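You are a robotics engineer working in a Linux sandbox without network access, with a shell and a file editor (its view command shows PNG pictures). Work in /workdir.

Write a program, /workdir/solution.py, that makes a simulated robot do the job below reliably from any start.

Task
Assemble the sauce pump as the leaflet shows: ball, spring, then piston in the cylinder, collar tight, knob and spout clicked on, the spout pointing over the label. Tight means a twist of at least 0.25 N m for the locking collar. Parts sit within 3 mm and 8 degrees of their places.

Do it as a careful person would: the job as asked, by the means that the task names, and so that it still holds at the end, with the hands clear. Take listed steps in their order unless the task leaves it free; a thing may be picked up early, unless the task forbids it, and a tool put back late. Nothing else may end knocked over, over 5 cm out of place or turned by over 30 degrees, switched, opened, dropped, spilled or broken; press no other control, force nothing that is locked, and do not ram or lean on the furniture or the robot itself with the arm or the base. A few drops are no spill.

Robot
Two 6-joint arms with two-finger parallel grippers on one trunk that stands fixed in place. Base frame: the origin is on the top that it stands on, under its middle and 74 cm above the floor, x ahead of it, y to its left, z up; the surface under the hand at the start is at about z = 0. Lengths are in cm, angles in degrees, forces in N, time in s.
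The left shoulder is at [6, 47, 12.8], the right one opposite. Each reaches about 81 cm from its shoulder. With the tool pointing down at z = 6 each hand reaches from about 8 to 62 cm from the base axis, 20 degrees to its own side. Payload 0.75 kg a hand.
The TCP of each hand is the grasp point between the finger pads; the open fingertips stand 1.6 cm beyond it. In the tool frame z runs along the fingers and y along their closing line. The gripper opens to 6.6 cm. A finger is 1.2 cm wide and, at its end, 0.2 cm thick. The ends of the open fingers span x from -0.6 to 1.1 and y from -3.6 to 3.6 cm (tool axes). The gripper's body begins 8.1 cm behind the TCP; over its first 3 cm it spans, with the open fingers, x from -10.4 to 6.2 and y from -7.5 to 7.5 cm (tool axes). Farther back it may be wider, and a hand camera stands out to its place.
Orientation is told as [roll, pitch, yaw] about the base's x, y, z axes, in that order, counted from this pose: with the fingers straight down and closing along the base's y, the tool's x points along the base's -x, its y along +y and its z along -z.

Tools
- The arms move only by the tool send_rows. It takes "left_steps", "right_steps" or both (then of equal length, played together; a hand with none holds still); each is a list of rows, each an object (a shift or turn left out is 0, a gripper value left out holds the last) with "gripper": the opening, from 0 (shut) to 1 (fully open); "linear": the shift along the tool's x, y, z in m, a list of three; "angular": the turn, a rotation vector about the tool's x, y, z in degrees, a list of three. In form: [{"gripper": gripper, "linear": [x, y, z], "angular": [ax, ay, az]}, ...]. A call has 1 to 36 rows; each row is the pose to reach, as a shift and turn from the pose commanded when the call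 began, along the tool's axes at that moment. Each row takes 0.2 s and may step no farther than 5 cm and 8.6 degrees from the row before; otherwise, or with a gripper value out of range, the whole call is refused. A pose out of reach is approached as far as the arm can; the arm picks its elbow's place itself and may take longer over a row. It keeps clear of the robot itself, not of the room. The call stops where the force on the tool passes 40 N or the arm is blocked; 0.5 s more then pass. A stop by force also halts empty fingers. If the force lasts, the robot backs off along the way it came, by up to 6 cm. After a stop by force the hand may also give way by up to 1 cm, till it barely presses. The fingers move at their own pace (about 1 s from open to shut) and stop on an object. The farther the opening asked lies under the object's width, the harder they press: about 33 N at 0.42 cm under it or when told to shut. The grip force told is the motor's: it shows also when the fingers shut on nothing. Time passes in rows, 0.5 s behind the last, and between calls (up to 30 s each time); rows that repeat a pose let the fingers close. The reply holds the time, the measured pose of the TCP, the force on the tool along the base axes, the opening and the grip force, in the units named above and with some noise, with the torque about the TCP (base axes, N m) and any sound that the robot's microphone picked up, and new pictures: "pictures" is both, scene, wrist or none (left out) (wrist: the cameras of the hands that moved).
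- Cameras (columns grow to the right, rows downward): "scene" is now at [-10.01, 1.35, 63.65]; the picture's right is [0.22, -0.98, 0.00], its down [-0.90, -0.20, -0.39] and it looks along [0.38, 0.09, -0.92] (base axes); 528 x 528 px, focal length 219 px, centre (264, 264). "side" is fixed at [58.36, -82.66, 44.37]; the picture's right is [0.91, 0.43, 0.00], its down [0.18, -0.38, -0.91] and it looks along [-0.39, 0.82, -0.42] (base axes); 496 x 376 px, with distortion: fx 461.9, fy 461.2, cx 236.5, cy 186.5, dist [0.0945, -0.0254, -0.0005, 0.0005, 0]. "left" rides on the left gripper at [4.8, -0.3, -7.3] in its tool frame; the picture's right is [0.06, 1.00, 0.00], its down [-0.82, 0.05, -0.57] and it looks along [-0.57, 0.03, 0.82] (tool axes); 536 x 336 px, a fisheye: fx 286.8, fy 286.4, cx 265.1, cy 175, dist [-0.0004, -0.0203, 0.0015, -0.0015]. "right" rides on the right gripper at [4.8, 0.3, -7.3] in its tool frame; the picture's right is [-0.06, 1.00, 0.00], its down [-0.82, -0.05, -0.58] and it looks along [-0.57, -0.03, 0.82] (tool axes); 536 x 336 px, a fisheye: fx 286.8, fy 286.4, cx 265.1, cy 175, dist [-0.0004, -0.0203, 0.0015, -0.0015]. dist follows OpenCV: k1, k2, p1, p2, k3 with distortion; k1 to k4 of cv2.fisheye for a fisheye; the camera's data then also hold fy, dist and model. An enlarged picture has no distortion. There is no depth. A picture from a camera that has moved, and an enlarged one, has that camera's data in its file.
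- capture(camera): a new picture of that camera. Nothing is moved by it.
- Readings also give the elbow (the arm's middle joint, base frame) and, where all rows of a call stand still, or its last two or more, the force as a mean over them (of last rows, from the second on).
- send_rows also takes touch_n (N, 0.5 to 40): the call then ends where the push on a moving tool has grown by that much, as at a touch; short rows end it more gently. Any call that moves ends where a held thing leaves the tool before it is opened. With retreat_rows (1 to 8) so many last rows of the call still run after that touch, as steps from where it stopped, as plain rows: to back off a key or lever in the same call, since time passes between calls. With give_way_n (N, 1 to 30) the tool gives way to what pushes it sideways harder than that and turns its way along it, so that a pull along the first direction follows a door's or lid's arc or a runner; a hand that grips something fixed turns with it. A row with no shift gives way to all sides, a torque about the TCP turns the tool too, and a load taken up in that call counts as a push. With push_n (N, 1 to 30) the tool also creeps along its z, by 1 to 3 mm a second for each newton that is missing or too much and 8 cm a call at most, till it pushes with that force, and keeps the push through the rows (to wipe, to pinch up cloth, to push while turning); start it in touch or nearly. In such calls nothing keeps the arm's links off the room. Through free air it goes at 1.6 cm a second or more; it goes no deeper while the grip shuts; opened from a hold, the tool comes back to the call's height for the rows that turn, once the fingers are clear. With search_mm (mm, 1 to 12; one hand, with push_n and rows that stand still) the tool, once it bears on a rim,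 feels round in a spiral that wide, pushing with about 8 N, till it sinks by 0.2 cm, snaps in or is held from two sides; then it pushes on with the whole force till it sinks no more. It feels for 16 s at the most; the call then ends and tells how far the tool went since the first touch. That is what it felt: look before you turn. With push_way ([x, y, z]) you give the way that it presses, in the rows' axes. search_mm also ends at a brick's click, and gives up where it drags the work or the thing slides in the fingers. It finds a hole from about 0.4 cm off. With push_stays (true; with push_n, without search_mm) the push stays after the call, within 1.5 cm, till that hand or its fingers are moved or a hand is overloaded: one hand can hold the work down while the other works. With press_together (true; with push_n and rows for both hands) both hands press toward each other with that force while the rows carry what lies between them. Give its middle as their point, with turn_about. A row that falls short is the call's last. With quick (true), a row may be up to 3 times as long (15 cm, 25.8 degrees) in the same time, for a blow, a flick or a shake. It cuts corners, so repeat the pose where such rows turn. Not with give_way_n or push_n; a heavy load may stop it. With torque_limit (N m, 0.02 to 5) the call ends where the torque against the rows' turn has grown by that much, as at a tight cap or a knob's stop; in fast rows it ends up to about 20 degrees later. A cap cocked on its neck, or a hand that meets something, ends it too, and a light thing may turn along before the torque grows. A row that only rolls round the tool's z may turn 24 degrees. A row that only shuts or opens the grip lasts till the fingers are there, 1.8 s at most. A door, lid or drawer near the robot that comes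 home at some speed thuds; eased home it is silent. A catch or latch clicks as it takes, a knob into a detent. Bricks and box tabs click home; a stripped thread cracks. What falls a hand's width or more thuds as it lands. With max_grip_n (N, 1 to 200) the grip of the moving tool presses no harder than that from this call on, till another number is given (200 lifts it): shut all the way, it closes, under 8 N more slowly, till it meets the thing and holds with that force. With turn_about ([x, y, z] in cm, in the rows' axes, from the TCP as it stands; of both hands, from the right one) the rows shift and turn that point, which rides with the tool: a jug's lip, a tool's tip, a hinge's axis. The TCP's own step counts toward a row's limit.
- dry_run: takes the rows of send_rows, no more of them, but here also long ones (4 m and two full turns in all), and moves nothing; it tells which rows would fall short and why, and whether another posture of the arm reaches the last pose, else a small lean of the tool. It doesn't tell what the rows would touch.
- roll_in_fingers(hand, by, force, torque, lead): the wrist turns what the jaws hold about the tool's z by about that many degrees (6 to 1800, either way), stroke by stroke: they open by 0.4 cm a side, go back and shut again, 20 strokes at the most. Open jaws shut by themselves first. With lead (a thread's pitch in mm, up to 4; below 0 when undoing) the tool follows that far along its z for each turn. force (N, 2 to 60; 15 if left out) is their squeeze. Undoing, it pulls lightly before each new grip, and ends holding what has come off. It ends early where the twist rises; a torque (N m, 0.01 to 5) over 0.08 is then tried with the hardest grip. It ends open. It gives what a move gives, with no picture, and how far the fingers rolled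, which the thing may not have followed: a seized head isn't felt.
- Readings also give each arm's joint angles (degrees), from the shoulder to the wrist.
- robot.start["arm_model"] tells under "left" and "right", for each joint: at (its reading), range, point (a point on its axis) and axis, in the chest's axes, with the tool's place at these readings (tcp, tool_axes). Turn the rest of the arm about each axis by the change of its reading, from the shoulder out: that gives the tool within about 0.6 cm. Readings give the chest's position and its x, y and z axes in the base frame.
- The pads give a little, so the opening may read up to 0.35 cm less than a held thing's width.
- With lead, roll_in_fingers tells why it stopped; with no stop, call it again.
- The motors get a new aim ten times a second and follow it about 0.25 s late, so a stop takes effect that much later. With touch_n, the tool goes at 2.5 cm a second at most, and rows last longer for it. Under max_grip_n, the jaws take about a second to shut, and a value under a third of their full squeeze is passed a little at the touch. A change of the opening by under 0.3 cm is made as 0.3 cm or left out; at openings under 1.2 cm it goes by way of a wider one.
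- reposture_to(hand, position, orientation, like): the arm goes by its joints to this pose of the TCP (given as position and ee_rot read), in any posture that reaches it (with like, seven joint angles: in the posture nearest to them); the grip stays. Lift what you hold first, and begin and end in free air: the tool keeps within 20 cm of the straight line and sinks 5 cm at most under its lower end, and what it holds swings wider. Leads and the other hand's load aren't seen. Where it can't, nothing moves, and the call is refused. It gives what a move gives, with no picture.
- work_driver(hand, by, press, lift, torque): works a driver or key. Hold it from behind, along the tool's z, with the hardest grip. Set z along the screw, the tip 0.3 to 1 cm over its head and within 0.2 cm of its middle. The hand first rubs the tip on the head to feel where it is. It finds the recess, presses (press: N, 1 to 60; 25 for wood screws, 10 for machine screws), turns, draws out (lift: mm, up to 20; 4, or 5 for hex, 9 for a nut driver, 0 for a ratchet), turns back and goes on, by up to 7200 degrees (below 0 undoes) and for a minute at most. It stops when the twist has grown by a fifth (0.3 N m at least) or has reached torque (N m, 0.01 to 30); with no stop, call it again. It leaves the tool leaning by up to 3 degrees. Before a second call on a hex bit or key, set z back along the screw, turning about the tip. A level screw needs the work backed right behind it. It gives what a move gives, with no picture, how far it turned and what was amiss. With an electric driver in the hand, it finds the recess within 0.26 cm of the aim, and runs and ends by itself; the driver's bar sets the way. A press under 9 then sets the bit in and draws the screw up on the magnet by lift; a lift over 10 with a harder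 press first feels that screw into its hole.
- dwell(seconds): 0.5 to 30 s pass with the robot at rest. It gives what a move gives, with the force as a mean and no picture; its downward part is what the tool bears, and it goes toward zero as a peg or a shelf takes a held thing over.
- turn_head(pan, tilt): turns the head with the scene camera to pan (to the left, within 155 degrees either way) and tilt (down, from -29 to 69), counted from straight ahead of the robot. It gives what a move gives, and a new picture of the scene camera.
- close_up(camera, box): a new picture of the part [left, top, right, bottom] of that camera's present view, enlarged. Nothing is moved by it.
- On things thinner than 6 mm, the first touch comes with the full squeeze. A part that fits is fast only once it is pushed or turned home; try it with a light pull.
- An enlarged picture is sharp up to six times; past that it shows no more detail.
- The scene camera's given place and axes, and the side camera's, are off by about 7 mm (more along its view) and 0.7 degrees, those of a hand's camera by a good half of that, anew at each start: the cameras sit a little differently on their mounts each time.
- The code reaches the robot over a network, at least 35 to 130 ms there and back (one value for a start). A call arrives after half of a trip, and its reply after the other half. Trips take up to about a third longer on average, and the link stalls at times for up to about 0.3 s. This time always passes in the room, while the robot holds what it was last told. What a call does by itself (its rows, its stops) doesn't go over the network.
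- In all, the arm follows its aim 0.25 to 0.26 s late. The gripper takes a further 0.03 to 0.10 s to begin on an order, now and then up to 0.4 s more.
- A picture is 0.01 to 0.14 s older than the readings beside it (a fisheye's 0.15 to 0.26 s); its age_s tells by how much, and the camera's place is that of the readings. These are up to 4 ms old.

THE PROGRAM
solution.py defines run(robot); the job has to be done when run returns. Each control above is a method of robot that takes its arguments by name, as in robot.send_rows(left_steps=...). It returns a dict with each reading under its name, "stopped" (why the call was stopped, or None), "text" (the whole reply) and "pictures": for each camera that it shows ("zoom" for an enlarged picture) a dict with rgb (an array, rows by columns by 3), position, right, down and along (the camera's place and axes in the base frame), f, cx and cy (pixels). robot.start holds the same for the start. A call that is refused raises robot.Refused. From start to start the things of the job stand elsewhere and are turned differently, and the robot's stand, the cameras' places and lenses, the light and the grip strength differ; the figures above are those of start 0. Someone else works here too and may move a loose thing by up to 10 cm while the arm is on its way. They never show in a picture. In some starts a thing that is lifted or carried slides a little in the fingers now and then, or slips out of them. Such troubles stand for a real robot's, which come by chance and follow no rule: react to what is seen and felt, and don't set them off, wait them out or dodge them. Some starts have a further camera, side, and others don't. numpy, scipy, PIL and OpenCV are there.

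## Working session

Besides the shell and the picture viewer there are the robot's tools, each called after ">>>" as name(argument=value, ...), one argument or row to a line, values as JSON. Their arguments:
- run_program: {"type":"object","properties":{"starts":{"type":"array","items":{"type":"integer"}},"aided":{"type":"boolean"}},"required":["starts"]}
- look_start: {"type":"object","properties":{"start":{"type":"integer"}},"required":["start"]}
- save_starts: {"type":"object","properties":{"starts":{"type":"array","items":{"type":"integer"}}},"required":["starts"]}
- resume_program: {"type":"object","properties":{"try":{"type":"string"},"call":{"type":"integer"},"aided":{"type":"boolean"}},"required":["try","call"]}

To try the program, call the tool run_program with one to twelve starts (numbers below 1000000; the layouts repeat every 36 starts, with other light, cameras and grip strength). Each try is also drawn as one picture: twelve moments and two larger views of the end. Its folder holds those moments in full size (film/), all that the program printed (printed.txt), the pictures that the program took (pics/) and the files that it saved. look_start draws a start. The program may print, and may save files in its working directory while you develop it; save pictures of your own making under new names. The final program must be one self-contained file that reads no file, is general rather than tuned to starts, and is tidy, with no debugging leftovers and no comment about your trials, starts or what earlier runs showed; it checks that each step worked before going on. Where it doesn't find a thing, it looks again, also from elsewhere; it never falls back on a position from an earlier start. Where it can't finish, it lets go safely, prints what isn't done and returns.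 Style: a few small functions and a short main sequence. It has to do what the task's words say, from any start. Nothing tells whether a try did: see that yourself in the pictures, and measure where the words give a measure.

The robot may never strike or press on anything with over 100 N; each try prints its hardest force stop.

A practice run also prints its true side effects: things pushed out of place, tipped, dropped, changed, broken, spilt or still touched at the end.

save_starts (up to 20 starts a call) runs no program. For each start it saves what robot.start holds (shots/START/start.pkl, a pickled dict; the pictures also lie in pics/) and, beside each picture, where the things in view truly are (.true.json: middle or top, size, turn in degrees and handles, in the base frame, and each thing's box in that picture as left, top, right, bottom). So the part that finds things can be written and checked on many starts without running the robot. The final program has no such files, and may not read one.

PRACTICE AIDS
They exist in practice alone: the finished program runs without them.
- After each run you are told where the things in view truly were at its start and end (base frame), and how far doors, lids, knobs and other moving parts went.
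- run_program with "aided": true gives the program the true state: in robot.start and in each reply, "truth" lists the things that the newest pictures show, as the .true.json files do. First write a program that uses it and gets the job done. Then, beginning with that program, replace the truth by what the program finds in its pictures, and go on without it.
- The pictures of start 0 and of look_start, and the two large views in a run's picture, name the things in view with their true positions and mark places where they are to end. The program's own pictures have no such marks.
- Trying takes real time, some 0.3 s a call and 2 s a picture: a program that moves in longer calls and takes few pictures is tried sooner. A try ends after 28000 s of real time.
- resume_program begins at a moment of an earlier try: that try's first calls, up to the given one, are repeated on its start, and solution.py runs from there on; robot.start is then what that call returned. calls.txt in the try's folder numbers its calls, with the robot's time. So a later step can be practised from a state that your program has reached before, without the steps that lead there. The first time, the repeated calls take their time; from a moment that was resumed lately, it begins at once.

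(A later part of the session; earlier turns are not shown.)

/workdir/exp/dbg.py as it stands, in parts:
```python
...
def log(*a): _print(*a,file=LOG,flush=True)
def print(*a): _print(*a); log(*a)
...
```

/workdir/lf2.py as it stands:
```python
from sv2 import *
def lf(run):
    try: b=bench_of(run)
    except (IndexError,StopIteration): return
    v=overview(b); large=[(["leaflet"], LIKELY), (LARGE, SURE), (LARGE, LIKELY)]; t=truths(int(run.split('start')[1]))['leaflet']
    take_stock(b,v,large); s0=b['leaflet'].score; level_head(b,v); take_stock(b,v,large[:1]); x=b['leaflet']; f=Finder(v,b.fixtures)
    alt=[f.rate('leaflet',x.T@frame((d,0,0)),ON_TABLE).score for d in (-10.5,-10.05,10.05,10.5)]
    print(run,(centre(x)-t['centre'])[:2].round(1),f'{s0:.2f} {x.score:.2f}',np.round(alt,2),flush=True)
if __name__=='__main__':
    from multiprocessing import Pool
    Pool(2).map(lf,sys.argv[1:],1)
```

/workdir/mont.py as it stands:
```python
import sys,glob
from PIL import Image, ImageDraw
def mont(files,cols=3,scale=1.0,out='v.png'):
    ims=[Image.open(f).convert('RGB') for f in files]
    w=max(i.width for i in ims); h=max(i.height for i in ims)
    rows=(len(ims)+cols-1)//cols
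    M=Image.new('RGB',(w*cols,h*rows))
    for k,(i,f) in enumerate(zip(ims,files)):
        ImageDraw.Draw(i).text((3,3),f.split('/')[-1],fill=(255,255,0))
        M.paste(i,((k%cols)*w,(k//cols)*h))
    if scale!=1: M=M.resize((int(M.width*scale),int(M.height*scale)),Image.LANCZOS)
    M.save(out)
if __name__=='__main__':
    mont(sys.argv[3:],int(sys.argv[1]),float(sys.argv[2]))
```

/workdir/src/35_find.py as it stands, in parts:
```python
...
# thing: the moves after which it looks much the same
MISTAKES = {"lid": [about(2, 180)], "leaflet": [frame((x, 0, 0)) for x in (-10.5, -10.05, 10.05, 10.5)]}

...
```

```bash
cd /workdir && sed -i 's/for x in (-10.5, -10.05, 10.05, 10.5)\]/for x in (-10.3, 10.3)]/' src/35_find.py && OMP_NUM_THREADS=1 python lf2.py 056_start137 054_start105 055_start121 056_start127; awk '/== put_in_collar/,/== tighten/' runs/056_start159/log.txt | grep -v "^\s*File\|raise\|~~~\|Traceback\|step(b" | sed 's/miss\[[^]]*\]//' | cut -c1-200 | grep -v "tighten.move" | awk '{k++; if (k<14 || 1) print}' | sed -n '1,8p;52,125p'
```

```text
056_start137 [0.8 0.1] 0.44 0.57 [0.34 0.34 0.4  0.4 ]
054_start105 [ 2.1 -1.6] 0.35 0.44 [0.32 0.29 0.33 0.37]
055_start121 [ 0.5 -0.3] 0.44 0.52 [0.43 0.43 0.42 0.42]
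056_start127 [-1.8 -0.4] 0.51 0.52 [0.35 0.44 0.38 0.38]
== put_in_collar True call 405 pics 71 clock 598.9 cpu 115 collar[23.2, -2.2, 13.6]y100.0t0
    #406 r grip {'max_grip_n': 200} moved[-0.4   0.05  0.12 -0.29 -0.02 -0.2 ] z25.69 F[-3.9, 0.2, -4.9] Mz0.06 w6.55
    #407 l park.travel rows14  p[38.18 24.24 26.91] F[10.7, -6.6, 2.9] w6.59
    #408 l park.travel rows14  p[38.37 42.91 26.46] F[10.7, -0.7, 3.3] w6.59
    #409 l park.travel rows14  p[30.74 57.15 25.78] F[9.0, 2.2, 3.8] w6.59
    #410 l park.travel rows2  p[29.18 58.53 25.52] F[9.7, 4.2, 2.7] w6.59
    #411 r travel.travel rows14  p[ 36.45 -48.98  27.21] F[-8.9, -0.6, -7.6] w6.55
    #412 r travel.travel rows14  p[ 39.94 -35.79  28.18] F[-9.7, -3.8, -7.9] w6.55
    #470 r roll {} moved[  0.01  -0.03   0.    -0.43  -1.29 173.78] z14.31 F[2.6, 6.4, -2.0] Mz-0.01 w6.61
    #471 r grip {'max_grip_n': 15} moved[ 0.01 -0.    0.03 -0.   -0.03  0.4 ] z14.34 F[3.4, 8.5, -0.9] Mz0.01 w4.9
    #472 r roll {'torque_limit': 0.3} moved[  -0.03   -0.01    0.03    0.34    1.47 -174.19] z14.37 F[0.3, 0.1, -0.7] Mz0.09 w4.9
    #473 r grip {'max_grip_n': 200} moved[ 0.02 -0.    0.03  0.11  0.02 -0.5 ] z14.40 F[3.7, 8.9, -0.5] Mz0.01 w6.61
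    #474 r roll {} moved[  0.    -0.     0.04  -0.18  -1.96 173.98] z14.44 F[-0.1, -0.1, -4.4] Mz-0.01 w6.61
    #475 r grip {'max_grip_n': 15} moved[ 0.02 -0.03  0.04 -0.01 -0.04  0.6 ] z14.48 F[1.5, 4.9, 0.1] Mz-0.02 w4.84
    #476 r roll {'torque_limit': 0.3} moved[  -0.15    0.02    0.06    0.06    1.83 -174.38] z14.54 F[-0.1, 1.5, -0.7] Mz0.04 w4.84
    #477 r grip {'max_grip_n': 200} moved[-0.    0.04 -0.01  0.09 -0.11 -0.  ] z14.53 F[2.6, 6.7, 3.4] Mz-0.01 w6.61
    #478 r roll {} moved[  0.15  -0.01   0.15  -0.61  -2.04 173.48] z14.69 F[2.8, 8.5, 2.3] Mz0.0 w6.61
    #481 r grip {'max_grip_n': 15} moved[-0.02  0.05  0.4   0.5  -0.08 -0.4 ] z14.17 F[2.5, 6.7, -0.3] Mz-0.01 w4.86
    #482 r roll {'torque_limit': 0.3} moved[  -0.1     0.      0.03   -0.13    1.26 -174.59] z14.20 F[0.5, 1.5, -0.1] Mz0.06 w4.86
    #483 r grip {'max_grip_n': 200} moved[ 0.03 -0.01  0.03 -0.01 -0.08 -0.3 ] z14.23 F[1.3, 3.4, -2.9] Mz0.06 w6.55
    #484 r roll {} moved[  0.02  -0.     0.08   0.19  -1.58 173.88] z14.31 F[3.0, 9.3, -0.4] Mz-0.01 w6.55
    #485 r grip {'max_grip_n': 15} moved[-0.   -0.01  0.02 -0.   -0.03  0.4 ] z14.33 F[3.1, 9.6, -0.8] Mz-0.03 w4.91
    #486 r roll {'torque_limit': 0.3} moved[  -0.04   -0.04    0.01   -0.02    1.56 -174.28] z14.34 F[1.4, 4.6, -0.7] Mz0.04 w4.91
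    #487 r grip {'max_grip_n': 200} moved[-0.05 -0.01 -0.06  0.02  0.11 -0.2 ] z14.28 F[1.6, 4.0, 1.4] Mz-0.03 w6.61
    #488 r roll {} moved[  0.07   0.06   0.13   0.07  -1.72 173.78] z14.41 F[4.1, 11.0, 1.3] Mz0.01 w6.61
    #489 r grip {'max_grip_n': 15} moved[ 0.01 -0.04  0.03 -0.1  -0.02  0.6 ] z14.43 F[2.9, 4.9, 0.7] Mz0.02 w4.88
    #490 r roll {'torque_limit': 0.3} moved[  -0.09    0.03   -0.02    0.3     1.82 -174.18] z14.42 F[0.1, 1.1, 0.9] Mz0.1 w4.88
    #491 r grip {'max_grip_n': 200} moved[ 0.01 -0.    0.01  0.    0.02 -0.4 ] z14.43 F[4.8, 11.8, 1.2] Mz0.0 w6.59
    #492 r roll {} moved[  0.08  -0.     0.13  -0.71  -1.91 174.28] z14.56 F[-0.1, 0.1, -3.1] Mz0.01 w6.59
    #495 r grip {'max_grip_n': 15} moved[-0.   -0.01  0.04  0.   -0.    0.  ] z13.96 F[2.4, 6.3, 0.2] Mz0.06 w4.84
    #496 r roll {'torque_limit': 0.3} moved[  -0.15   -0.02    0.11    0.01    0.33 -174.38] z14.06 F[-0.3, 3.1, 0.4] Mz0.05 w4.84
    #497 r grip {'max_grip_n': 200} moved[ 0.03 -0.01  0.04 -0.   -0.07 -0.5 ] z14.11 F[0.1, 0.9, -5.7] Mz0.04 w6.61
    #498 r roll {} moved[  0.12   0.04   0.13  -0.34  -0.59 173.68] z14.23 F[5.0, 13.3, 1.5] Mz0.0 w6.61
    #499 r grip {'max_grip_n': 15} moved[-0.01 -0.    0.02  0.01  0.05  0.7 ] z14.25 F[5.3, 12.4, -1.0] Mz0.0 w4.88
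    #500 r grip {'max_grip_n': 200} moved[ 0.01  0.03 -0.03  0.08 -0.12 -0.  ] z14.22 F[3.4, 9.5, 3.6] Mz0.0 w6.59
    #501 r let_go.move rows4  p[24.34 -1.95 18.56] F[-4.9, -14.4, -6.5] w6.59
<run_path>.Trouble: the collar is not tight

Trouble: the collar is not tight.
    #502 l grip {'max_grip_n': 200} moved[-0.41 -0.09  0.25  0.35 -0.22  0.31] z25.77 F[-0.1, 0.5, 0.6] Mz-0.01 w6.59
    #503 l let_go.move rows4  p[28.86 58.39 30.6 ] F[-6.1, -3.3, -8.1] w6.59
    #504 l lift.move rows2  p[29.   58.44 33.41] F[-5.3, -4.4, -8.6] w6.59
    #505 r grip {'max_grip_n': 200} moved[ 0.03  0.05  0.09 -0.02 -0.1   0.  ] z18.65 F[-6.0, -11.3, -3.8] Mz-0.03 w6.59
    #506 r let_go.move rows4  p[24.36 -1.91 23.68] F[-7.2, -18.0, -9.3] w6.59
    #507 r lift.move rows3  p[24.4  -1.84 26.72] F[-8.0, -20.5, -11.6] w6.59
    #508 l park.travel rows8  p[29.25 58.45 25.45] F[7.4, 2.7, 6.6] w6.59
    #509 r park.travel rows14  p[ 36.03 -14.02  28.89] F[13.1, 15.5, 10.6] w6.59
    #510 r park.travel rows14  p[ 41.38 -28.74  29.44] F[13.4, 7.2, 9.0] w6.59
    #511 r park.travel rows14  p[ 40.11 -43.1   28.88] F[12.4, 2.4, 7.7] w6.59
    #512 r park.travel rows14  p[ 33.79 -53.48  27.15] F[10.4, -2.0, 6.8] w6.59
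    #513 r park.travel rows8  p[ 28.86 -57.63  25.59] F[8.0, -4.1, 6.0] w6.59
  survey # 521 leaflet:0.60[ 1.5  0.2 -0.1] rack:0.78 stand:0.42[ 1.3  0.6 -0.1] knob:0.74[ 2.1  0.6 -0. ] spout:0.46[ 1.1  0.6 -0. ]
    #522 r grip {'max_grip_n': 200} moved[-0.03  0.   -0.03 -0.04  0.13 -0.1 ] z25.55 F[5.7, -3.0, 4.0] Mz0.04 w6.59
    #523 r travel.travel rows14  p[ 37.25 -47.    27.08] F[-8.8, 0.0, -6.3] w6.59
    #524 r travel.travel rows14  p[ 39.69 -31.29  27.8 ] F[-9.9, -4.6, -7.5] w6.59
    #525 r travel.travel rows14  p[ 33.83 -13.64  27.53] F[-8.2, -10.9, -8.9] w6.59
    #526 r travel.travel rows13  p[24.47 -1.58 19.35] F[-2.2, -5.6, -0.5] w6.59
 look48 #527 close_on r ok hand[ 0.2  -0.02  0.13  0.1  -0.18  0.15] collar:0.58/278[ 1.07  0.52 -0.32]t1/0 lid:0.87/145[1.1  0.48 0.04]t1/0 stand:0.99/5[ 1.31  0.64 -0.05]t1/0
    #528 r close_on.move rows3  p[24.19 -1.76 16.06] F[6.9, 18.1, 3.3] w6.59
    #529 r close_on.move rows1  p[24.2  -1.7  16.11] F[-0.5, -1.0, -5.9] w6.59
 look49 #530 close_on r ok hand[ 0.16 -0.05 -0.33 -0.37  0.24 -0.02] collar:0.63/261[ 1.02  0.48 -0.28]t1/0 lid:0.66/47[1.09 0.37 0.08]t1/0
    #531 r close_on.move rows1  p[24.17 -1.81 15.07] F[7.4, 18.5, 2.1] w6.59
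    #532 r close_on.move rows1  p[24.27 -1.88 14.92] F[7.0, 17.2, 4.0] w6.59
    #533 r close_on.move rows1  p[24.38 -1.86 14.22] F[1.4, 2.2, 5.6] w6.59
    #534 r close_on.move rows1  p[24.32 -1.83 13.69] F[2.1, 3.1, 5.0] w6.59
    #535 r close_on.move rows1  p[24.34 -1.74 13.34] F[1.4, 2.1, 5.3] w6.59
    #536 r close_on.move rows1  p[24.21 -1.79 13.22] F[0.6, 0.3, 2.7] w6.59
    #537 r grip {'max_grip_n': 15} moved[-0.08 -0.13 -0.09 -0.46  0.21  0.31] z13.13 F[-3.2, -9.6, -0.7] Mz-0.02 w4.91
    #538 r roll {'torque_limit': 0.3} moved[   0.      0.02   -0.09   -2.17   -1.34 -174.34] z13.04 F[0.9, -0.8, 2.3] Mz0.09 w4.91
    #539 r grip {'max_grip_n': 200} moved[-0.   -0.01 -0.01 -0.12 -0.13 -0.7 ] z13.03 F[-2.8, -5.8, -1.4] Mz0.03 w6.61
    #540 r roll {} moved[ -0.04  -0.04  -0.02   2.16   1.95 174.36] z13.01 F[0.1, -0.5, 2.3] Mz-0.02 w6.61
    #541 r grip {'max_grip_n': 15} moved[-0.03  0.03 -0.07  0.12  0.02  0.8 ] z12.94 F[1.9, 3.8, 4.2] Mz-0.04 w4.91
    #542 r roll {'torque_limit': 0.3} moved[  -0.14    0.07   -0.01   -2.58   -1.87 -174.35] z12.93 F[-4.6, -10.5, -0.3] Mz0.05 w4.91
    #543 r grip {'max_grip_n': 200} moved[ 0.01 -0.   -0.01  0.    0.02 -0.3 ] z12.92 F[0.0, -0.2, 1.6] Mz0.02 w6.61
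    #544 r roll {} moved[  0.07  -0.08  -0.01   2.64   2.15 173.65] z12.91 F[-4.0, -12.0, -2.6] Mz-0.02 w6.61
    #547 r grip {'max_grip_n': 15} moved[-0.1  -0.01 -0.11 -0.12  0.34 -0.1 ] z13.11 F[1.0, -1.4, 3.4] Mz-0.01 w4.86
   ! 548 send_rows {'stopped': 'stopped in row 14 (right hand): the torque grew by the amount asked'}
    #548 r roll {'torque_limit': 0.3} moved[  -0.19    0.06   -0.08   -1.8    -1.02 -121.02] z13.02 F[2.2, 9.0, 3.7] Mz-0.16 w4.84
    #549 r grip {'max_grip_n': 200} moved[ 0.02  0.02 -0.01  0.07 -0.08  0.1 ] z13.02 F[2.4, 8.9, 3.6] Mz0.0 w6.61
    #550 r roll {} moved[ -0.04  -0.05  -0.     1.69   1.38 121.22] z13.01 F[0.6, -1.1, -1.9] Mz-0.01 w6.61
    #553 r grip {'max_grip_n': 200} moved[-0.1  -0.08 -0.09 -0.39  0.1   0.1 ] z13.54 F[-2.1, -6.2, 2.1] Mz-0.04 w4.84
    #554 r roll {} moved[-0.03  0.02 -0.01  0.03  0.16 -1.  ] z13.53 F[-1.8, -7.1, 0.0] Mz0.17 w4.84
```

```bash
cd /workdir && awk '/== put_in_collar/,/== tighten/' runs/056_start159/log.txt | grep -E "#4(1[5-9]|[23][0-9]|4[0-5]) " | sed 's/miss\[[^]]*\]//' | cut -c1-200; echo ...; awk '/== put_in_collar/,/== tighten/' runs/056_start159/log.txt | grep -A40 "#554 " | grep -v "^\s*File\|raise\|~~~\|Traceback\|step(b" | sed 's/miss\[[^]]*\]//' | cut -c1-180 | head -24; grep -n -B8 "passed its limit at 45" runs/056_start159/log.txt | head -14 | cut -c1-220
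```

```text
    #415 r travel.travel rows7  p[24.41 -1.46 20.13] F[-3.1, -7.9, -0.8] w6.55
 look46 #416 close_on r ok hand[ 0.3  -0.07  0.01 -0.05 -0.36 -0.1 ] collar:0.55/280[ 1.27  0.47 -0.04]t1/0 lid:0.86/151[1.31 0.46 0.03]t1/0 stand:0.95/6[ 1.31  0.68 -0.06]t1/0
    #417 r close_on.move rows3  p[24.31 -1.61 16.94] F[7.6, 18.3, 3.8] w6.55
    #418 r close_on.move rows1  p[24.32 -1.68 16.9 ] F[7.0, 18.5, 4.5] w6.55
 look47 #419 close_on r ok hand[ 0.21 -0.08 -0.13 -0.27 -0.02 -0.01] collar:0.61/269[ 1.24  0.37 -0.04]t1/0 lid:0.84/75[1.27 0.33 0.05]t1/0
    #420 r close_on.move rows1  p[24.32 -1.79 15.75] F[7.0, 17.9, 2.6] w6.55
    #421 r close_on.move rows1  p[24.42 -1.88 14.95] F[6.8, 17.5, 2.6] w6.55
    #422 r close_on.move rows1  p[24.43 -1.81 14.43] F[0.5, 0.8, 3.6] w6.55
    #423 r close_on.move rows1  p[24.43 -1.89 13.96] F[4.9, 11.8, 0.9] w6.55
    #424 r close_on.move rows1  p[24.42 -1.92 14.13] F[0.6, -1.6, -6.8] w6.55
    #425 r grip {'max_grip_n': 15} moved[-0.01  0.03  0.16  0.2  -0.04  0.  ] z14.30 F[4.0, 9.9, 0.1] Mz0.04 w4.91
    #426 r roll {'torque_limit': 0.3} moved[  -0.05    0.03    0.28    0.87    1.37 -174.14] z14.58 F[2.5, 8.7, -0.6] Mz0.01 w4.91
    #427 r grip {'max_grip_n': 200} moved[ 0.01  0.03  0.    0.1   0.   -0.2 ] z14.59 F[-2.0, -6.0, -2.2] Mz-0.01 w6.61
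    #428 r roll {} moved[ -0.03  -0.03  -0.04  -0.59  -2.03 173.58] z14.55 F[1.1, 4.2, -3.5] Mz-0.02 w6.61
    #429 r tighten.move rows1  p[24.46 -2.05 14.07] F[0.3, 2.2, 4.9] w6.61
    #430 r tighten.move rows1  p[24.43 -1.96 14.13] F[1.2, 3.7, -3.9] w6.61
    #431 r grip {'max_grip_n': 15} moved[ 0.04  0.1   0.17  0.29 -0.06  0.  ] z14.30 F[-0.3, -2.9, -0.5] Mz0.03 w4.84
    #432 r roll {'torque_limit': 0.3} moved[  -0.13    0.04    0.21    0.85    1.41 -174.58] z14.52 F[2.2, 8.8, -0.7] Mz0.01 w4.84
    #433 r grip {'max_grip_n': 200} moved[-0.02  0.04  0.    0.1   0.   -0.2 ] z14.52 F[-2.1, -5.3, -2.8] Mz0.02 w6.55
    #434 r roll {} moved[  0.03  -0.02   0.02  -0.85  -2.17 173.57] z14.54 F[5.5, 11.5, 0.0] Mz0.01 w6.55
    #435 r tighten.move rows1  p[24.42 -1.94 13.96] F[1.0, 1.4, 4.2] w6.55
    #436 r tighten.move rows1  p[24.44 -1.96 13.94] F[0.7, -0.3, -6.8] w6.55
    #437 r grip {'max_grip_n': 15} moved[ 0.03  0.05  0.38  0.49 -0.09 -0.3 ] z14.32 F[4.1, 13.3, -0.4] Mz0.0 w4.84
    #438 r roll {'torque_limit': 0.3} moved[   0.      0.01    0.17    1.15    1.37 -174.48] z14.50 F[2.2, 5.7, -3.4] Mz0.06 w4.84
    #439 r grip {'max_grip_n': 200} moved[ 0.01  0.02  0.    0.09 -0.1  -0.1 ] z14.50 F[-2.0, -5.5, -1.7] Mz-0.02 w6.61
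    #440 r roll {} moved[  0.04   0.01   0.12  -1.52  -1.9  172.78] z14.62 F[0.8, 1.2, -3.1] Mz0.02 w6.61
    #441 r tighten.move rows1  p[24.47 -1.9  13.7 ] F[-0.1, -1.6, 2.6] w6.61
    #442 r tighten.move rows1  p[24.4  -2.   13.95] F[-0.3, 0.9, -6.6] w6.61
    #443 r grip {'max_grip_n': 15} moved[-0.02 -0.    0.37  0.2  -0.04  0.  ] z14.32 F[-0.4, -3.3, -0.9] Mz0.02 w4.88
    #444 r roll {'torque_limit': 0.3} moved[   0.      0.15    0.18    0.45    1.05 -174.59] z14.50 F[4.7, 12.8, 1.1] Mz0.06 w4.88
    #445 r grip {'max_grip_n': 200} moved[-0.    0.03 -0.01  0.09 -0.08 -0.4 ] z14.49 F[-1.7, -5.9, -2.9] Mz0.01 w6.57
...
    #554 r roll {} moved[-0.03  0.02 -0.01  0.03  0.16 -1.  ] z13.53 F[-1.8, -7.1, 0.0] Mz0.17 w4.84
    #555 r roll {} moved[ 0.02 -0.01 -0.   -0.07 -0.16 -1.91] z13.53 F[0.2, -1.2, 3.9] Mz0.27 w4.84
    #556 r roll {} moved[ 0.05 -0.02 -0.   -0.02 -0.02 -1.3 ] z13.53 F[-4.5, -14.6, 0.0] Mz0.37 w4.84
    #557 r roll {} moved[ 0.02  0.   -0.   -0.18 -0.14 -1.6 ] z13.53 F[-0.4, -5.5, 5.0] Mz0.41 w4.82
    #558 r roll {} moved[-0.06  0.02  0.    0.05  0.2  -1.8 ] z13.53 F[-4.6, -12.0, -0.6] Mz0.49 w4.82
    #559 r roll {} moved[-0.08  0.03 -0.01  0.03 -0.11 -1.61] z13.52 F[-1.5, -7.8, 2.5] Mz0.54 w4.82
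    #560 r grip {'max_grip_n': 200} moved[-0.02  0.02 -0.19 -0.26  0.24 -1.91] z13.33 F[-3.2, -9.7, -1.7] Mz0.02 w6.61
    #561 r let_go.move rows4  p[24.11 -1.81 18.52] F[-5.8, -15.4, -5.7] w6.61
    #562 r travel.travel rows13  p[28.76 -8.64 26.3 ] F[7.8, 12.9, 5.3] w6.61
 look50 #563 inspect r ok hand[ 0.22 -0.1   0.06  0.14 -0.3   0.21] collar:0.62/283[ 1.37  0.5  -0.09]t1/0 lid:0.83/82[1.39 0.43 0.07]t1/0 jar:0.79/7[1.28 0.51 0.04]t1/0 stand:0.58
  inspect collar True [-0.02 -0.02  0.  ] -0.1 collar[22.9, -2.3, 12.8]y77.0t0
== tighten True call 563 pics 84 clock 872.7 cpu 122
643-    #636 r travel.travel rows14 miss[-0.03 -0.02 -0.07 -0.59 -0.33  0.06] p[ 16.16 -28.88  10.97] F[5.8, 6.1, 2.6] w2.41
644-    #637 r travel.travel rows3 miss[-0.07 -0.02  0.08  0.25 -0.38  0.05] p[ 15.83 -29.27   7.94] F[-1.2, 0.8, 4.8] w2.41
645- look56 #638 close_on r ok hand[ 0.   -0.02  0.04  0.02  0.03 -0.02] spout:0.38/121[ 1.07  0.51 -0.22]t99/97
646-    #639 r close_on.move rows3 miss[ 0.01 -0.06  0.03 -0.44  0.32  0.02] p[ 15.48 -29.08   4.36] F[1.6, -0.2, 5.1] w2.41
647- look57 #640 close_on r ok hand[-0.12 -0.07 -0.02 -0.04  0.19 -0.11] spout:0.50/137[ 1.19  0.71 -0.68]t104/97
648-    #641 r close_on.move rows2 miss[ 0.03  0.11 -0.2   0.05  0.04 -0.17] p[ 15.38 -28.48   2.22] F[1.8, 0.6, 6.1] w2.41
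649-    #642 r close_on.move rows1 miss[-0.01  0.   -0.14 -0.   -0.1   0.13] p[ 15.33 -28.58   2.28] F[5.5, 8.2, -5.3] w2.41
650-    #643 r close_on.move rows1 miss[-0.03 -0.04  0.04 -0.   -0.12  0.11] p[ 15.36 -28.58   1.66] F[-1.1, 0.9, 6.3] w2.41
651:   ! 644 send_rows {'stopped': 'stopped in row 1 (right hand): the force on the tool passed its limit at 45 N (the readings are from after the stop)'}
--
654-  File "solution.py", line 1627, in close_on
655-    arm.move(part.T @ G @ back(distance), 0.08, 1)
656-    ~~~~~~~~^^^^^^^^^^^^^^^^^^^^^^^^^^^^^^^^^^^^^^
657-  File "solution.py", line 796, in move
```

```bash
cd /workdir && grep -n "all_round\|pick spout" runs/056_start159/log.txt | cut -c1-160; awk '/== put_in_knob/,/== put_in_spout/' runs/056_start130/log.txt | grep -v "^\s*File\|raise\|~~~\|Traceback\|step(b\|travel\.\|^$\|run_path\|^    [a-z]" | sed 's/miss\[[^]]*\]//; s/moved\[[^]]*\]//' | cut -c1-170 | grep -v " r let_go\| r lift\| r grip" | head -75
```

```text
638:  all_round #632 spout True views 4 [1.08 0.53 0.07]t98/97
639:  pick spout right hand cost 18.5 w1.06 lean 7 [ 55.  -3. 138.   9.  46.  24.]
685:  all_round #675 spout True views 4 [1.14 0.4  0.04]t98/97
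686:  pick spout right hand cost 20.9 w1.06 lean 8 [ 58.   6. 129.  -9.  54. -52.]
== put_in_knob True call 543 pics 88 clock 880.7 cpu 105 knob[23.1, 14.2, 18.1]y30.0t0
    #544 l park.travel rows14  p[30.38 35.53 28.81] F[9.2, -4.8, 6.1] w6.04
    #545 l park.travel rows14  p[29.74 52.75 26.17] F[9.2, 1.5, 5.3] w6.04
    #546 l park.travel rows4  p[27.4  56.65 25.45] F[8.1, 2.8, 5.6] w6.04
  all_round #563 spout True views 5 [-0.68 -0.51  0.02]t98/97
  pick spout right hand cost 20.5 w1.88 lean 14 [ 15.  -5. 142.  12.  31.  46.]
 look53 #568 close_on r ok hand[ 0.48  0.21  0.22  0.43 -0.8  -0.34] spout:0.51/233[-0.   -0.56  0.05]t97/97 rack:0.16/39
    #569 r close_on.move rows3  p[ 25.91 -40.69   4.82] F[-0.3, 1.1, 6.2] w3.35
    #570 r close_on.move rows1  p[ 26.02 -40.6    4.75] F[-8.3, -1.8, 0.3] w3.35
 look54 #571 close_on r ok hand[ 0.16  0.13  0.05  0.09 -0.25 -0.08] spout:0.57/231[ 0.04 -0.58  0.12]t96/97 rack:0.17/25
    #572 r close_on.move rows1  p[ 26.28 -40.46   3.82] F[-0.5, 0.9, 6.0] w3.35
    #573 r close_on.move rows1  p[ 26.32 -40.14   3.01] F[0.8, -2.0, 5.0] w3.35
    #574 r close_on.move rows1  p[ 26.41 -39.96   2.46] F[-0.3, -1.7, 5.0] w3.35
    #575 r close_on.move rows1  p[ 26.39 -39.96   2.32] F[-2.8, -4.4, 10.2] w3.38
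    #576 r close_on.move rows1  p[ 26.41 -39.94   2.28] F[-4.9, -5.4, 19.3] w3.19
   ! 577 send_rows {'stopped': 'stopped in row 1 (right hand): the force on the tool passed its limit at 49 N (the readings are from after the stop)'}
Trouble: the fingers missed the spout.
    #578 l grip {'max_grip_n': 200}  z25.58 F[1.4, 0.4, 3.5] Mz-0.04 w6.04
    #579 l let_go.move rows4  p[27.34 56.77 30.38] F[-6.2, -4.4, -8.7] w6.04
    #580 l lift.move rows3  p[27.45 56.89 33.19] F[-7.2, -4.2, -9.7] w6.04
    #584 l park.travel rows8  p[27.68 56.72 25.51] F[8.7, 4.1, 5.2] w6.04
    #585 r park.travel rows14  p[ 28.86 -48.32  17.48] F[-7.2, 1.4, -4.8] w3.19
    #586 r park.travel rows14  p[ 28.33 -56.79  25.29] F[-5.9, 3.8, -6.3] w3.19
    #587 r park.travel rows1  p[ 28.11 -57.43  25.84] F[-5.6, 2.9, -6.6] w3.19
  survey # 595 leaflet:0.63[-0.3 -0.5 -0.2] rack:0.85 stand:0.50[-0.8 -0.5 -0. ] spout:0.60[-0.6 -0.5 -0. ]
  all_round #612 spout True views 5 [-0.42 -0.46  0.04]t98/97
  pick spout right hand cost 21.0 w1.88 lean 14 [  17.   -6.  143.   10.   31. -127.]
 look55 #619 close_on r ok hand[ 0.16 -0.02  0.05 -0.06 -0.01 -0.05] spout:0.58/165[-0.53 -0.43  0.03]t99/97 rack:0.78/42
    #620 r close_on.move rows3  p[ 24.93 -39.94   5.01] F[0.7, -1.5, 5.3] w3.19
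 look56 #621 close_on r ok hand[ 0.15  0.02  0.06 -0.03 -0.11  0.05] spout:0.68/165[-0.51 -0.4  -0.02]t99/97 rack:0.73/19
    #622 r close_on.move rows1  p[ 25.13 -39.72   3.61] F[0.8, -0.3, 6.1] w3.19
    #623 r close_on.move rows1  p[ 25.19 -39.7    3.58] F[-3.7, -1.7, -0.3] w3.19
    #624 r close_on.move rows1  p[ 25.44 -39.62   3.02] F[0.4, -0.9, 5.4] w3.19
    #625 r close_on.move rows1  p[ 25.54 -39.48   2.51] F[0.4, -0.7, 6.6] w3.19
    #626 r close_on.move rows1  p[ 25.58 -39.46   2.26] F[-3.1, -2.6, 16.6] w3.22
   ! 627 send_rows {'stopped': 'stopped in row 1 (right hand): the force on the tool passed its limit at 49 N (the readings are from after the stop)'}
Trouble: the fingers missed the spout.
    #628 l grip {'max_grip_n': 200}  z25.62 F[2.5, 1.3, 3.6] Mz0.03 w6.04
    #629 l let_go.move rows4  p[27.51 56.77 30.38] F[-5.4, -4.0, -7.9] w6.04
    #630 l lift.move rows3  p[27.63 56.87 33.39] F[-6.2, -4.1, -9.3] w6.04
    #634 l park.travel rows8  p[27.72 56.77 25.56] F[8.9, 4.4, 6.0] w6.04
    #635 r park.travel rows14  p[ 28.03 -46.29  16.17] F[-7.3, 0.4, -4.8] w3.22
    #636 r park.travel rows14  p[ 28.92 -53.19  22.29] F[-5.8, 2.8, -5.9] w3.22
    #637 r park.travel rows8  p[ 28.12 -57.51  25.77] F[-6.5, 3.4, -6.3] w3.22
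  survey # 645 leaflet:0.64[-0.3 -0.5 -0.2] rack:0.85 stand:0.50[-0.8 -0.5 -0. ] spout:0.58[-0.5 -0.6  0. ]
  all_round #663 spout True views 5 [-0.59 -0.48 -0.01]t97/97
  pick spout right hand cost 28.4 w1.88 lean 19 [  6.  -2. 141.  26.  39.  29.]
 look57 #668 close_on r ok hand[-0.02  0.22  0.02  0.3   0.14 -0.11] spout:0.55/228[-0.42 -0.62 -0.05]t97/97 rack:0.83/27
    #669 r close_on.move rows3  p[ 25.67 -41.18   4.73] F[0.5, -0.8, 5.5] w3.22
    #670 r close_on.move rows1  p[ 25.67 -40.94   4.59] F[-0.4, 0.8, 4.9] w3.22
 look58 #671 close_on r ok hand[-0.11  0.1  -0.04 -0.06  0.21  0.13] spout:0.56/218[-0.56 -0.58 -0.05]t97/97 rack:0.61/7
    #672 r close_on.move rows1  p[ 25.56 -40.73   3.43] F[0.9, -1.7, 5.1] w3.22
    #673 r close_on.move rows1  p[ 25.59 -40.4    2.66] F[1.5, -1.0, 5.7] w3.22
    #674 r close_on.move rows1  p[ 25.62 -40.23   2.27] F[0.7, -0.3, 5.6] w3.22
    #675 r close_on.move rows1  p[ 25.71 -40.16   2.19] F[-2.4, -7.4, 22.8] w3.32
   ! 676 send_rows {'stopped': 'stopped in row 1 (right hand): the force on the tool passed its limit at 49 N (the readings are from after the stop)'}
Trouble: the fingers missed the spout.
    #677 l grip {'max_grip_n': 200}  z25.67 F[1.3, 1.4, 2.4] Mz0.0 w6.04
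    #678 l let_go.move rows4  p[27.51 56.71 30.51] F[-7.7, -2.4, -8.3] w6.04
    #679 l lift.move rows3  p[27.73 56.81 33.49] F[-6.8, -3.0, -9.9] w6.04
    #683 l park.travel rows8  p[27.72 56.75 25.51] F[8.9, 3.6, 5.3] w6.04
    #684 r park.travel rows14  p[ 28.82 -50.26  18.43] F[-6.5, 3.8, -5.1] w3.25
    #685 r park.travel rows11  p[ 27.94 -57.38  26.09] F[-6.4, 4.4, -6.3] w3.25
  survey # 693 leaflet:0.63[-0.2 -0.5 -0.2] rack:0.85 stand:0.50[-0.8 -0.5 -0. ] spout:0.59[-0.5 -0.7 -0.2]
  all_round #710 spout True views 5 [-0.58 -0.45  0.  ]t97/97
  pick spout right hand cost 29.2 w1.88 lean 19 [   7.   -3.  142.   26.   38. -147.]
 look59 #716 close_on r ok hand[ 0.1   0.02 -0.04 -0.05  0.09 -0.09] spout:0.62/166[-0.55 -0.49  0.07]t99/97 rack:0.77/37
    #717 r close_on.move rows3  p[ 24.77 -40.46   5.02] F[0.6, -0.8, 6.3] w3.25
    #718 r close_on.move rows1  p[ 24.82 -40.45   4.75] F[-7.6, -1.2, 0.4] w3.25
 look60 #719 close_on r ok hand[ 0.15  0.02 -0.02  0.01 -0.07 -0.03] spout:0.70/165[-0.51 -0.55  0.12]t99/97 rack:0.73/17
    #720 r close_on.move rows1  p[ 24.98 -40.12   3.88] F[-0.4, -1.7, 5.8] w3.25
    #721 r close_on.move rows1  p[ 25.08 -39.92   3.05] F[0.7, -1.1, 5.3] w3.25
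    #722 r close_on.move rows1  p[ 25.04 -39.7    2.48] F[-0.9, -0.5, 5.2] w3.25
    #723 r close_on.move rows1  p[ 25.26 -39.73   2.29] F[-3.6, -3.3, 13.8] w3.29
 look61 #731 hand_over r ok hand[ 0.05  0.05 -0.05 -0.    0.    0.  ] spout:0.77/144[-0.68 -0.41  0.14]t48/47
```

```bash
cd /workdir && python - <<'E'
import glob,re
for d in sorted(glob.glob('runs/05[3456]*')):
    L=open(d+'/log.txt').read()
    if '== tighten' not in L: continue
    seg=L.split('== put_in_collar')[1].split('== tighten')[0]
    rolls=re.findall(r"roll \{'torque_limit': 0.3\} moved\[([^]]*)\] z([\d.]+)",seg)
    dz=[float(r[0].split()[2]) for r in rolls]; a=[-float(r[0].split()[5]) for r in rolls]
    print(d[5:],len(rolls),round(sum(a)),'dz',' '.join(f'{x:.1f}' for x in dz[:5]),'z',rolls[0][1],rolls[-1][1],end=' || ')
    if int(d[-1])%2: print()
E
```

```text
053_start100 9 1449 dz -0.0 -0.0 -0.0 0.1 0.0 z 14.07 14.26 || 053_start101 9 1461 dz -0.1 -0.1 -0.1 -0.1 -0.1 z 14.02 14.32 || 
053_start102 9 1465 dz -0.0 0.1 0.1 -0.1 0.1 z 14.21 13.93 || 053_start73 9 1473 dz -0.1 0.0 -0.1 -0.1 0.0 z 14.13 14.00 || 
053_start80 9 1460 dz -0.1 0.2 -0.0 0.0 -0.1 z 13.92 14.50 || 053_start86 9 1467 dz -0.0 0.1 0.1 0.1 0.0 z 14.02 14.22 || 053_start94 10 1688 dz 0.1 0.2 0.1 0.1 0.1 z 14.44 14.38 || 053_start95 9 1513 dz 0.1 0.2 0.1 0.0 -0.0 z 14.46 14.21 || 
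053_start96 9 1462 dz -0.2 -0.1 0.0 -0.1 0.1 z 13.92 13.98 || 053_start97 9 1464 dz 0.0 0.1 -0.0 0.1 -0.1 z 14.12 14.24 || 
053_start98 9 1469 dz -0.1 0.1 0.0 0.0 -0.1 z 13.80 14.00 || 053_start99 9 1466 dz -0.1 0.0 0.0 -0.1 0.0 z 13.85 13.98 || 
054_start103 9 1459 dz -0.1 0.0 -0.1 -0.1 -0.1 z 13.78 13.54 || 
054_start104 9 1467 dz 0.0 0.1 -0.0 0.0 0.0 z 14.14 14.33 || 054_start105 9 1477 dz -0.0 -0.0 -0.0 -0.1 -0.0 z 14.12 13.86 || 
054_start106 9 1462 dz -0.1 -0.1 -0.0 -0.1 0.0 z 13.77 13.75 || 054_start107 9 1457 dz -0.1 -0.1 -0.1 -0.1 0.1 z 13.84 14.19 || 
054_start108 9 1521 dz 0.1 0.0 -0.1 -0.1 -0.1 z 14.20 14.22 || 054_start109 9 1518 dz 0.1 0.1 0.1 0.0 -0.0 z 14.49 14.57 || 
054_start110 9 1459 dz -0.1 0.0 -0.0 -0.0 -0.1 z 14.02 14.04 || 054_start111 9 1456 dz -0.0 0.1 -0.1 0.1 -0.0 z 13.99 14.02 || 
054_start112 9 1465 dz -0.1 0.0 -0.0 -0.0 -0.0 z 14.00 14.01 || 054_start113 9 1496 dz 0.3 0.1 0.0 -0.1 -0.1 z 14.27 13.88 || 
054_start116 9 1465 dz 0.0 0.0 0.1 0.0 0.0 z 14.31 14.14 || 055_start107 9 1455 dz -0.1 -0.0 -0.0 -0.0 -0.1 z 14.19 14.00 || 
055_start114 9 1453 dz 0.0 -0.1 0.1 -0.1 0.0 z 14.05 13.89 || 055_start115 10 1637 dz 0.2 0.1 0.1 0.1 -0.1 z 14.33 14.08 || 
055_start117 9 1468 dz -0.0 -0.1 -0.1 0.0 0.1 z 14.20 14.33 || 
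055_start118 9 1457 dz -0.1 0.1 -0.0 -0.0 -0.1 z 13.99 14.14 || 055_start119 9 1465 dz -0.0 0.1 0.1 0.1 0.1 z 14.00 14.08 || 
055_start120 9 1472 dz -0.0 0.1 0.1 0.1 0.3 z 14.23 14.35 || 055_start121 9 1494 dz -0.0 -0.1 0.1 0.2 0.0 z 14.06 14.20 || 
055_start122 9 1453 dz 0.1 0.0 -0.0 -0.0 -0.0 z 14.02 13.91 || 055_start123 9 1484 dz 0.1 -0.1 0.1 -0.1 0.1 z 14.34 14.41 || 
055_start124 9 1455 dz -0.1 -0.0 -0.1 0.0 -0.1 z 13.95 14.01 || 055_start125 9 1459 dz -0.1 -0.0 -0.1 -0.1 -0.1 z 14.03 14.03 || 
056_start126 9 1464 dz -0.1 -0.0 -0.1 -0.1 -0.0 z 13.99 14.09 || 056_start127 9 1462 dz -0.1 -0.0 -0.1 -0.1 -0.1 z 13.77 13.92 || 
056_start128 9 1458 dz -0.0 -0.1 -0.0 0.1 -0.1 z 13.93 14.08 || 056_start129 9 1469 dz -0.1 -0.1 -0.0 -0.0 -0.1 z 14.07 14.47 || 
056_start130 9 1459 dz 0.0 0.0 -0.0 -0.0 0.0 z 14.08 13.95 || 056_start131 9 1464 dz -0.2 0.0 0.0 -0.1 0.1 z 13.86 13.89 || 
056_start135 9 1470 dz -0.1 -0.0 0.0 -0.1 -0.0 z 13.82 13.91 || 
056_start137 9 1479 dz -0.0 -0.2 -0.0 0.1 0.0 z 14.01 13.93 || 
056_start142 9 1467 dz -0.1 0.1 -0.2 0.3 0.0 z 13.96 14.26 || 056_start143 9 1454 dz -0.1 -0.1 -0.0 -0.0 -0.0 z 13.83 13.76 || 
056_start154 9 1476 dz -0.1 -0.1 0.1 -0.1 -0.0 z 13.97 14.15 || 056_start159 17 2912 dz 0.3 0.2 0.2 0.2 0.1 z 14.58 13.02 || 
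```

```bash
cd /workdir && python mont.py 2 1 runs/056_start130/look053.jpg runs/056_start130/look054.jpg runs/056_start130/look056.jpg runs/056_start130/look060.jpg; grep -n "#577 \|#627 \|#676 \|#724 " runs/056_start130/log.txt | cut -c1-200
```

```text
588:    #577 r grip {'max_grip_n': 200} moved[-0.08 -0.04 -0.01  0.06  0.38 -0.58] z2.27 F[6.4, 5.4, 0.1] Mz-0.13 w2.6
641:    #627 r grip {'max_grip_n': 200} moved[-0.1  -0.09 -0.06  0.29  0.56 -0.69] z2.20 F[3.0, 3.8, 0.1] Mz-0.03 w2.57
693:    #676 r grip {'max_grip_n': 200} moved[-0.19  0.02 -0.09  0.14  0.73 -0.72] z2.10 F[2.7, 3.8, 0.7] Mz-0.1 w2.39
743:    #724 r grip {'max_grip_n': 200} moved[ 0.02  0.08 -0.1   0.43  0.09  0.26] z2.19 F[-0.6, 0.1, 6.8] Mz0.17 w1.74
```

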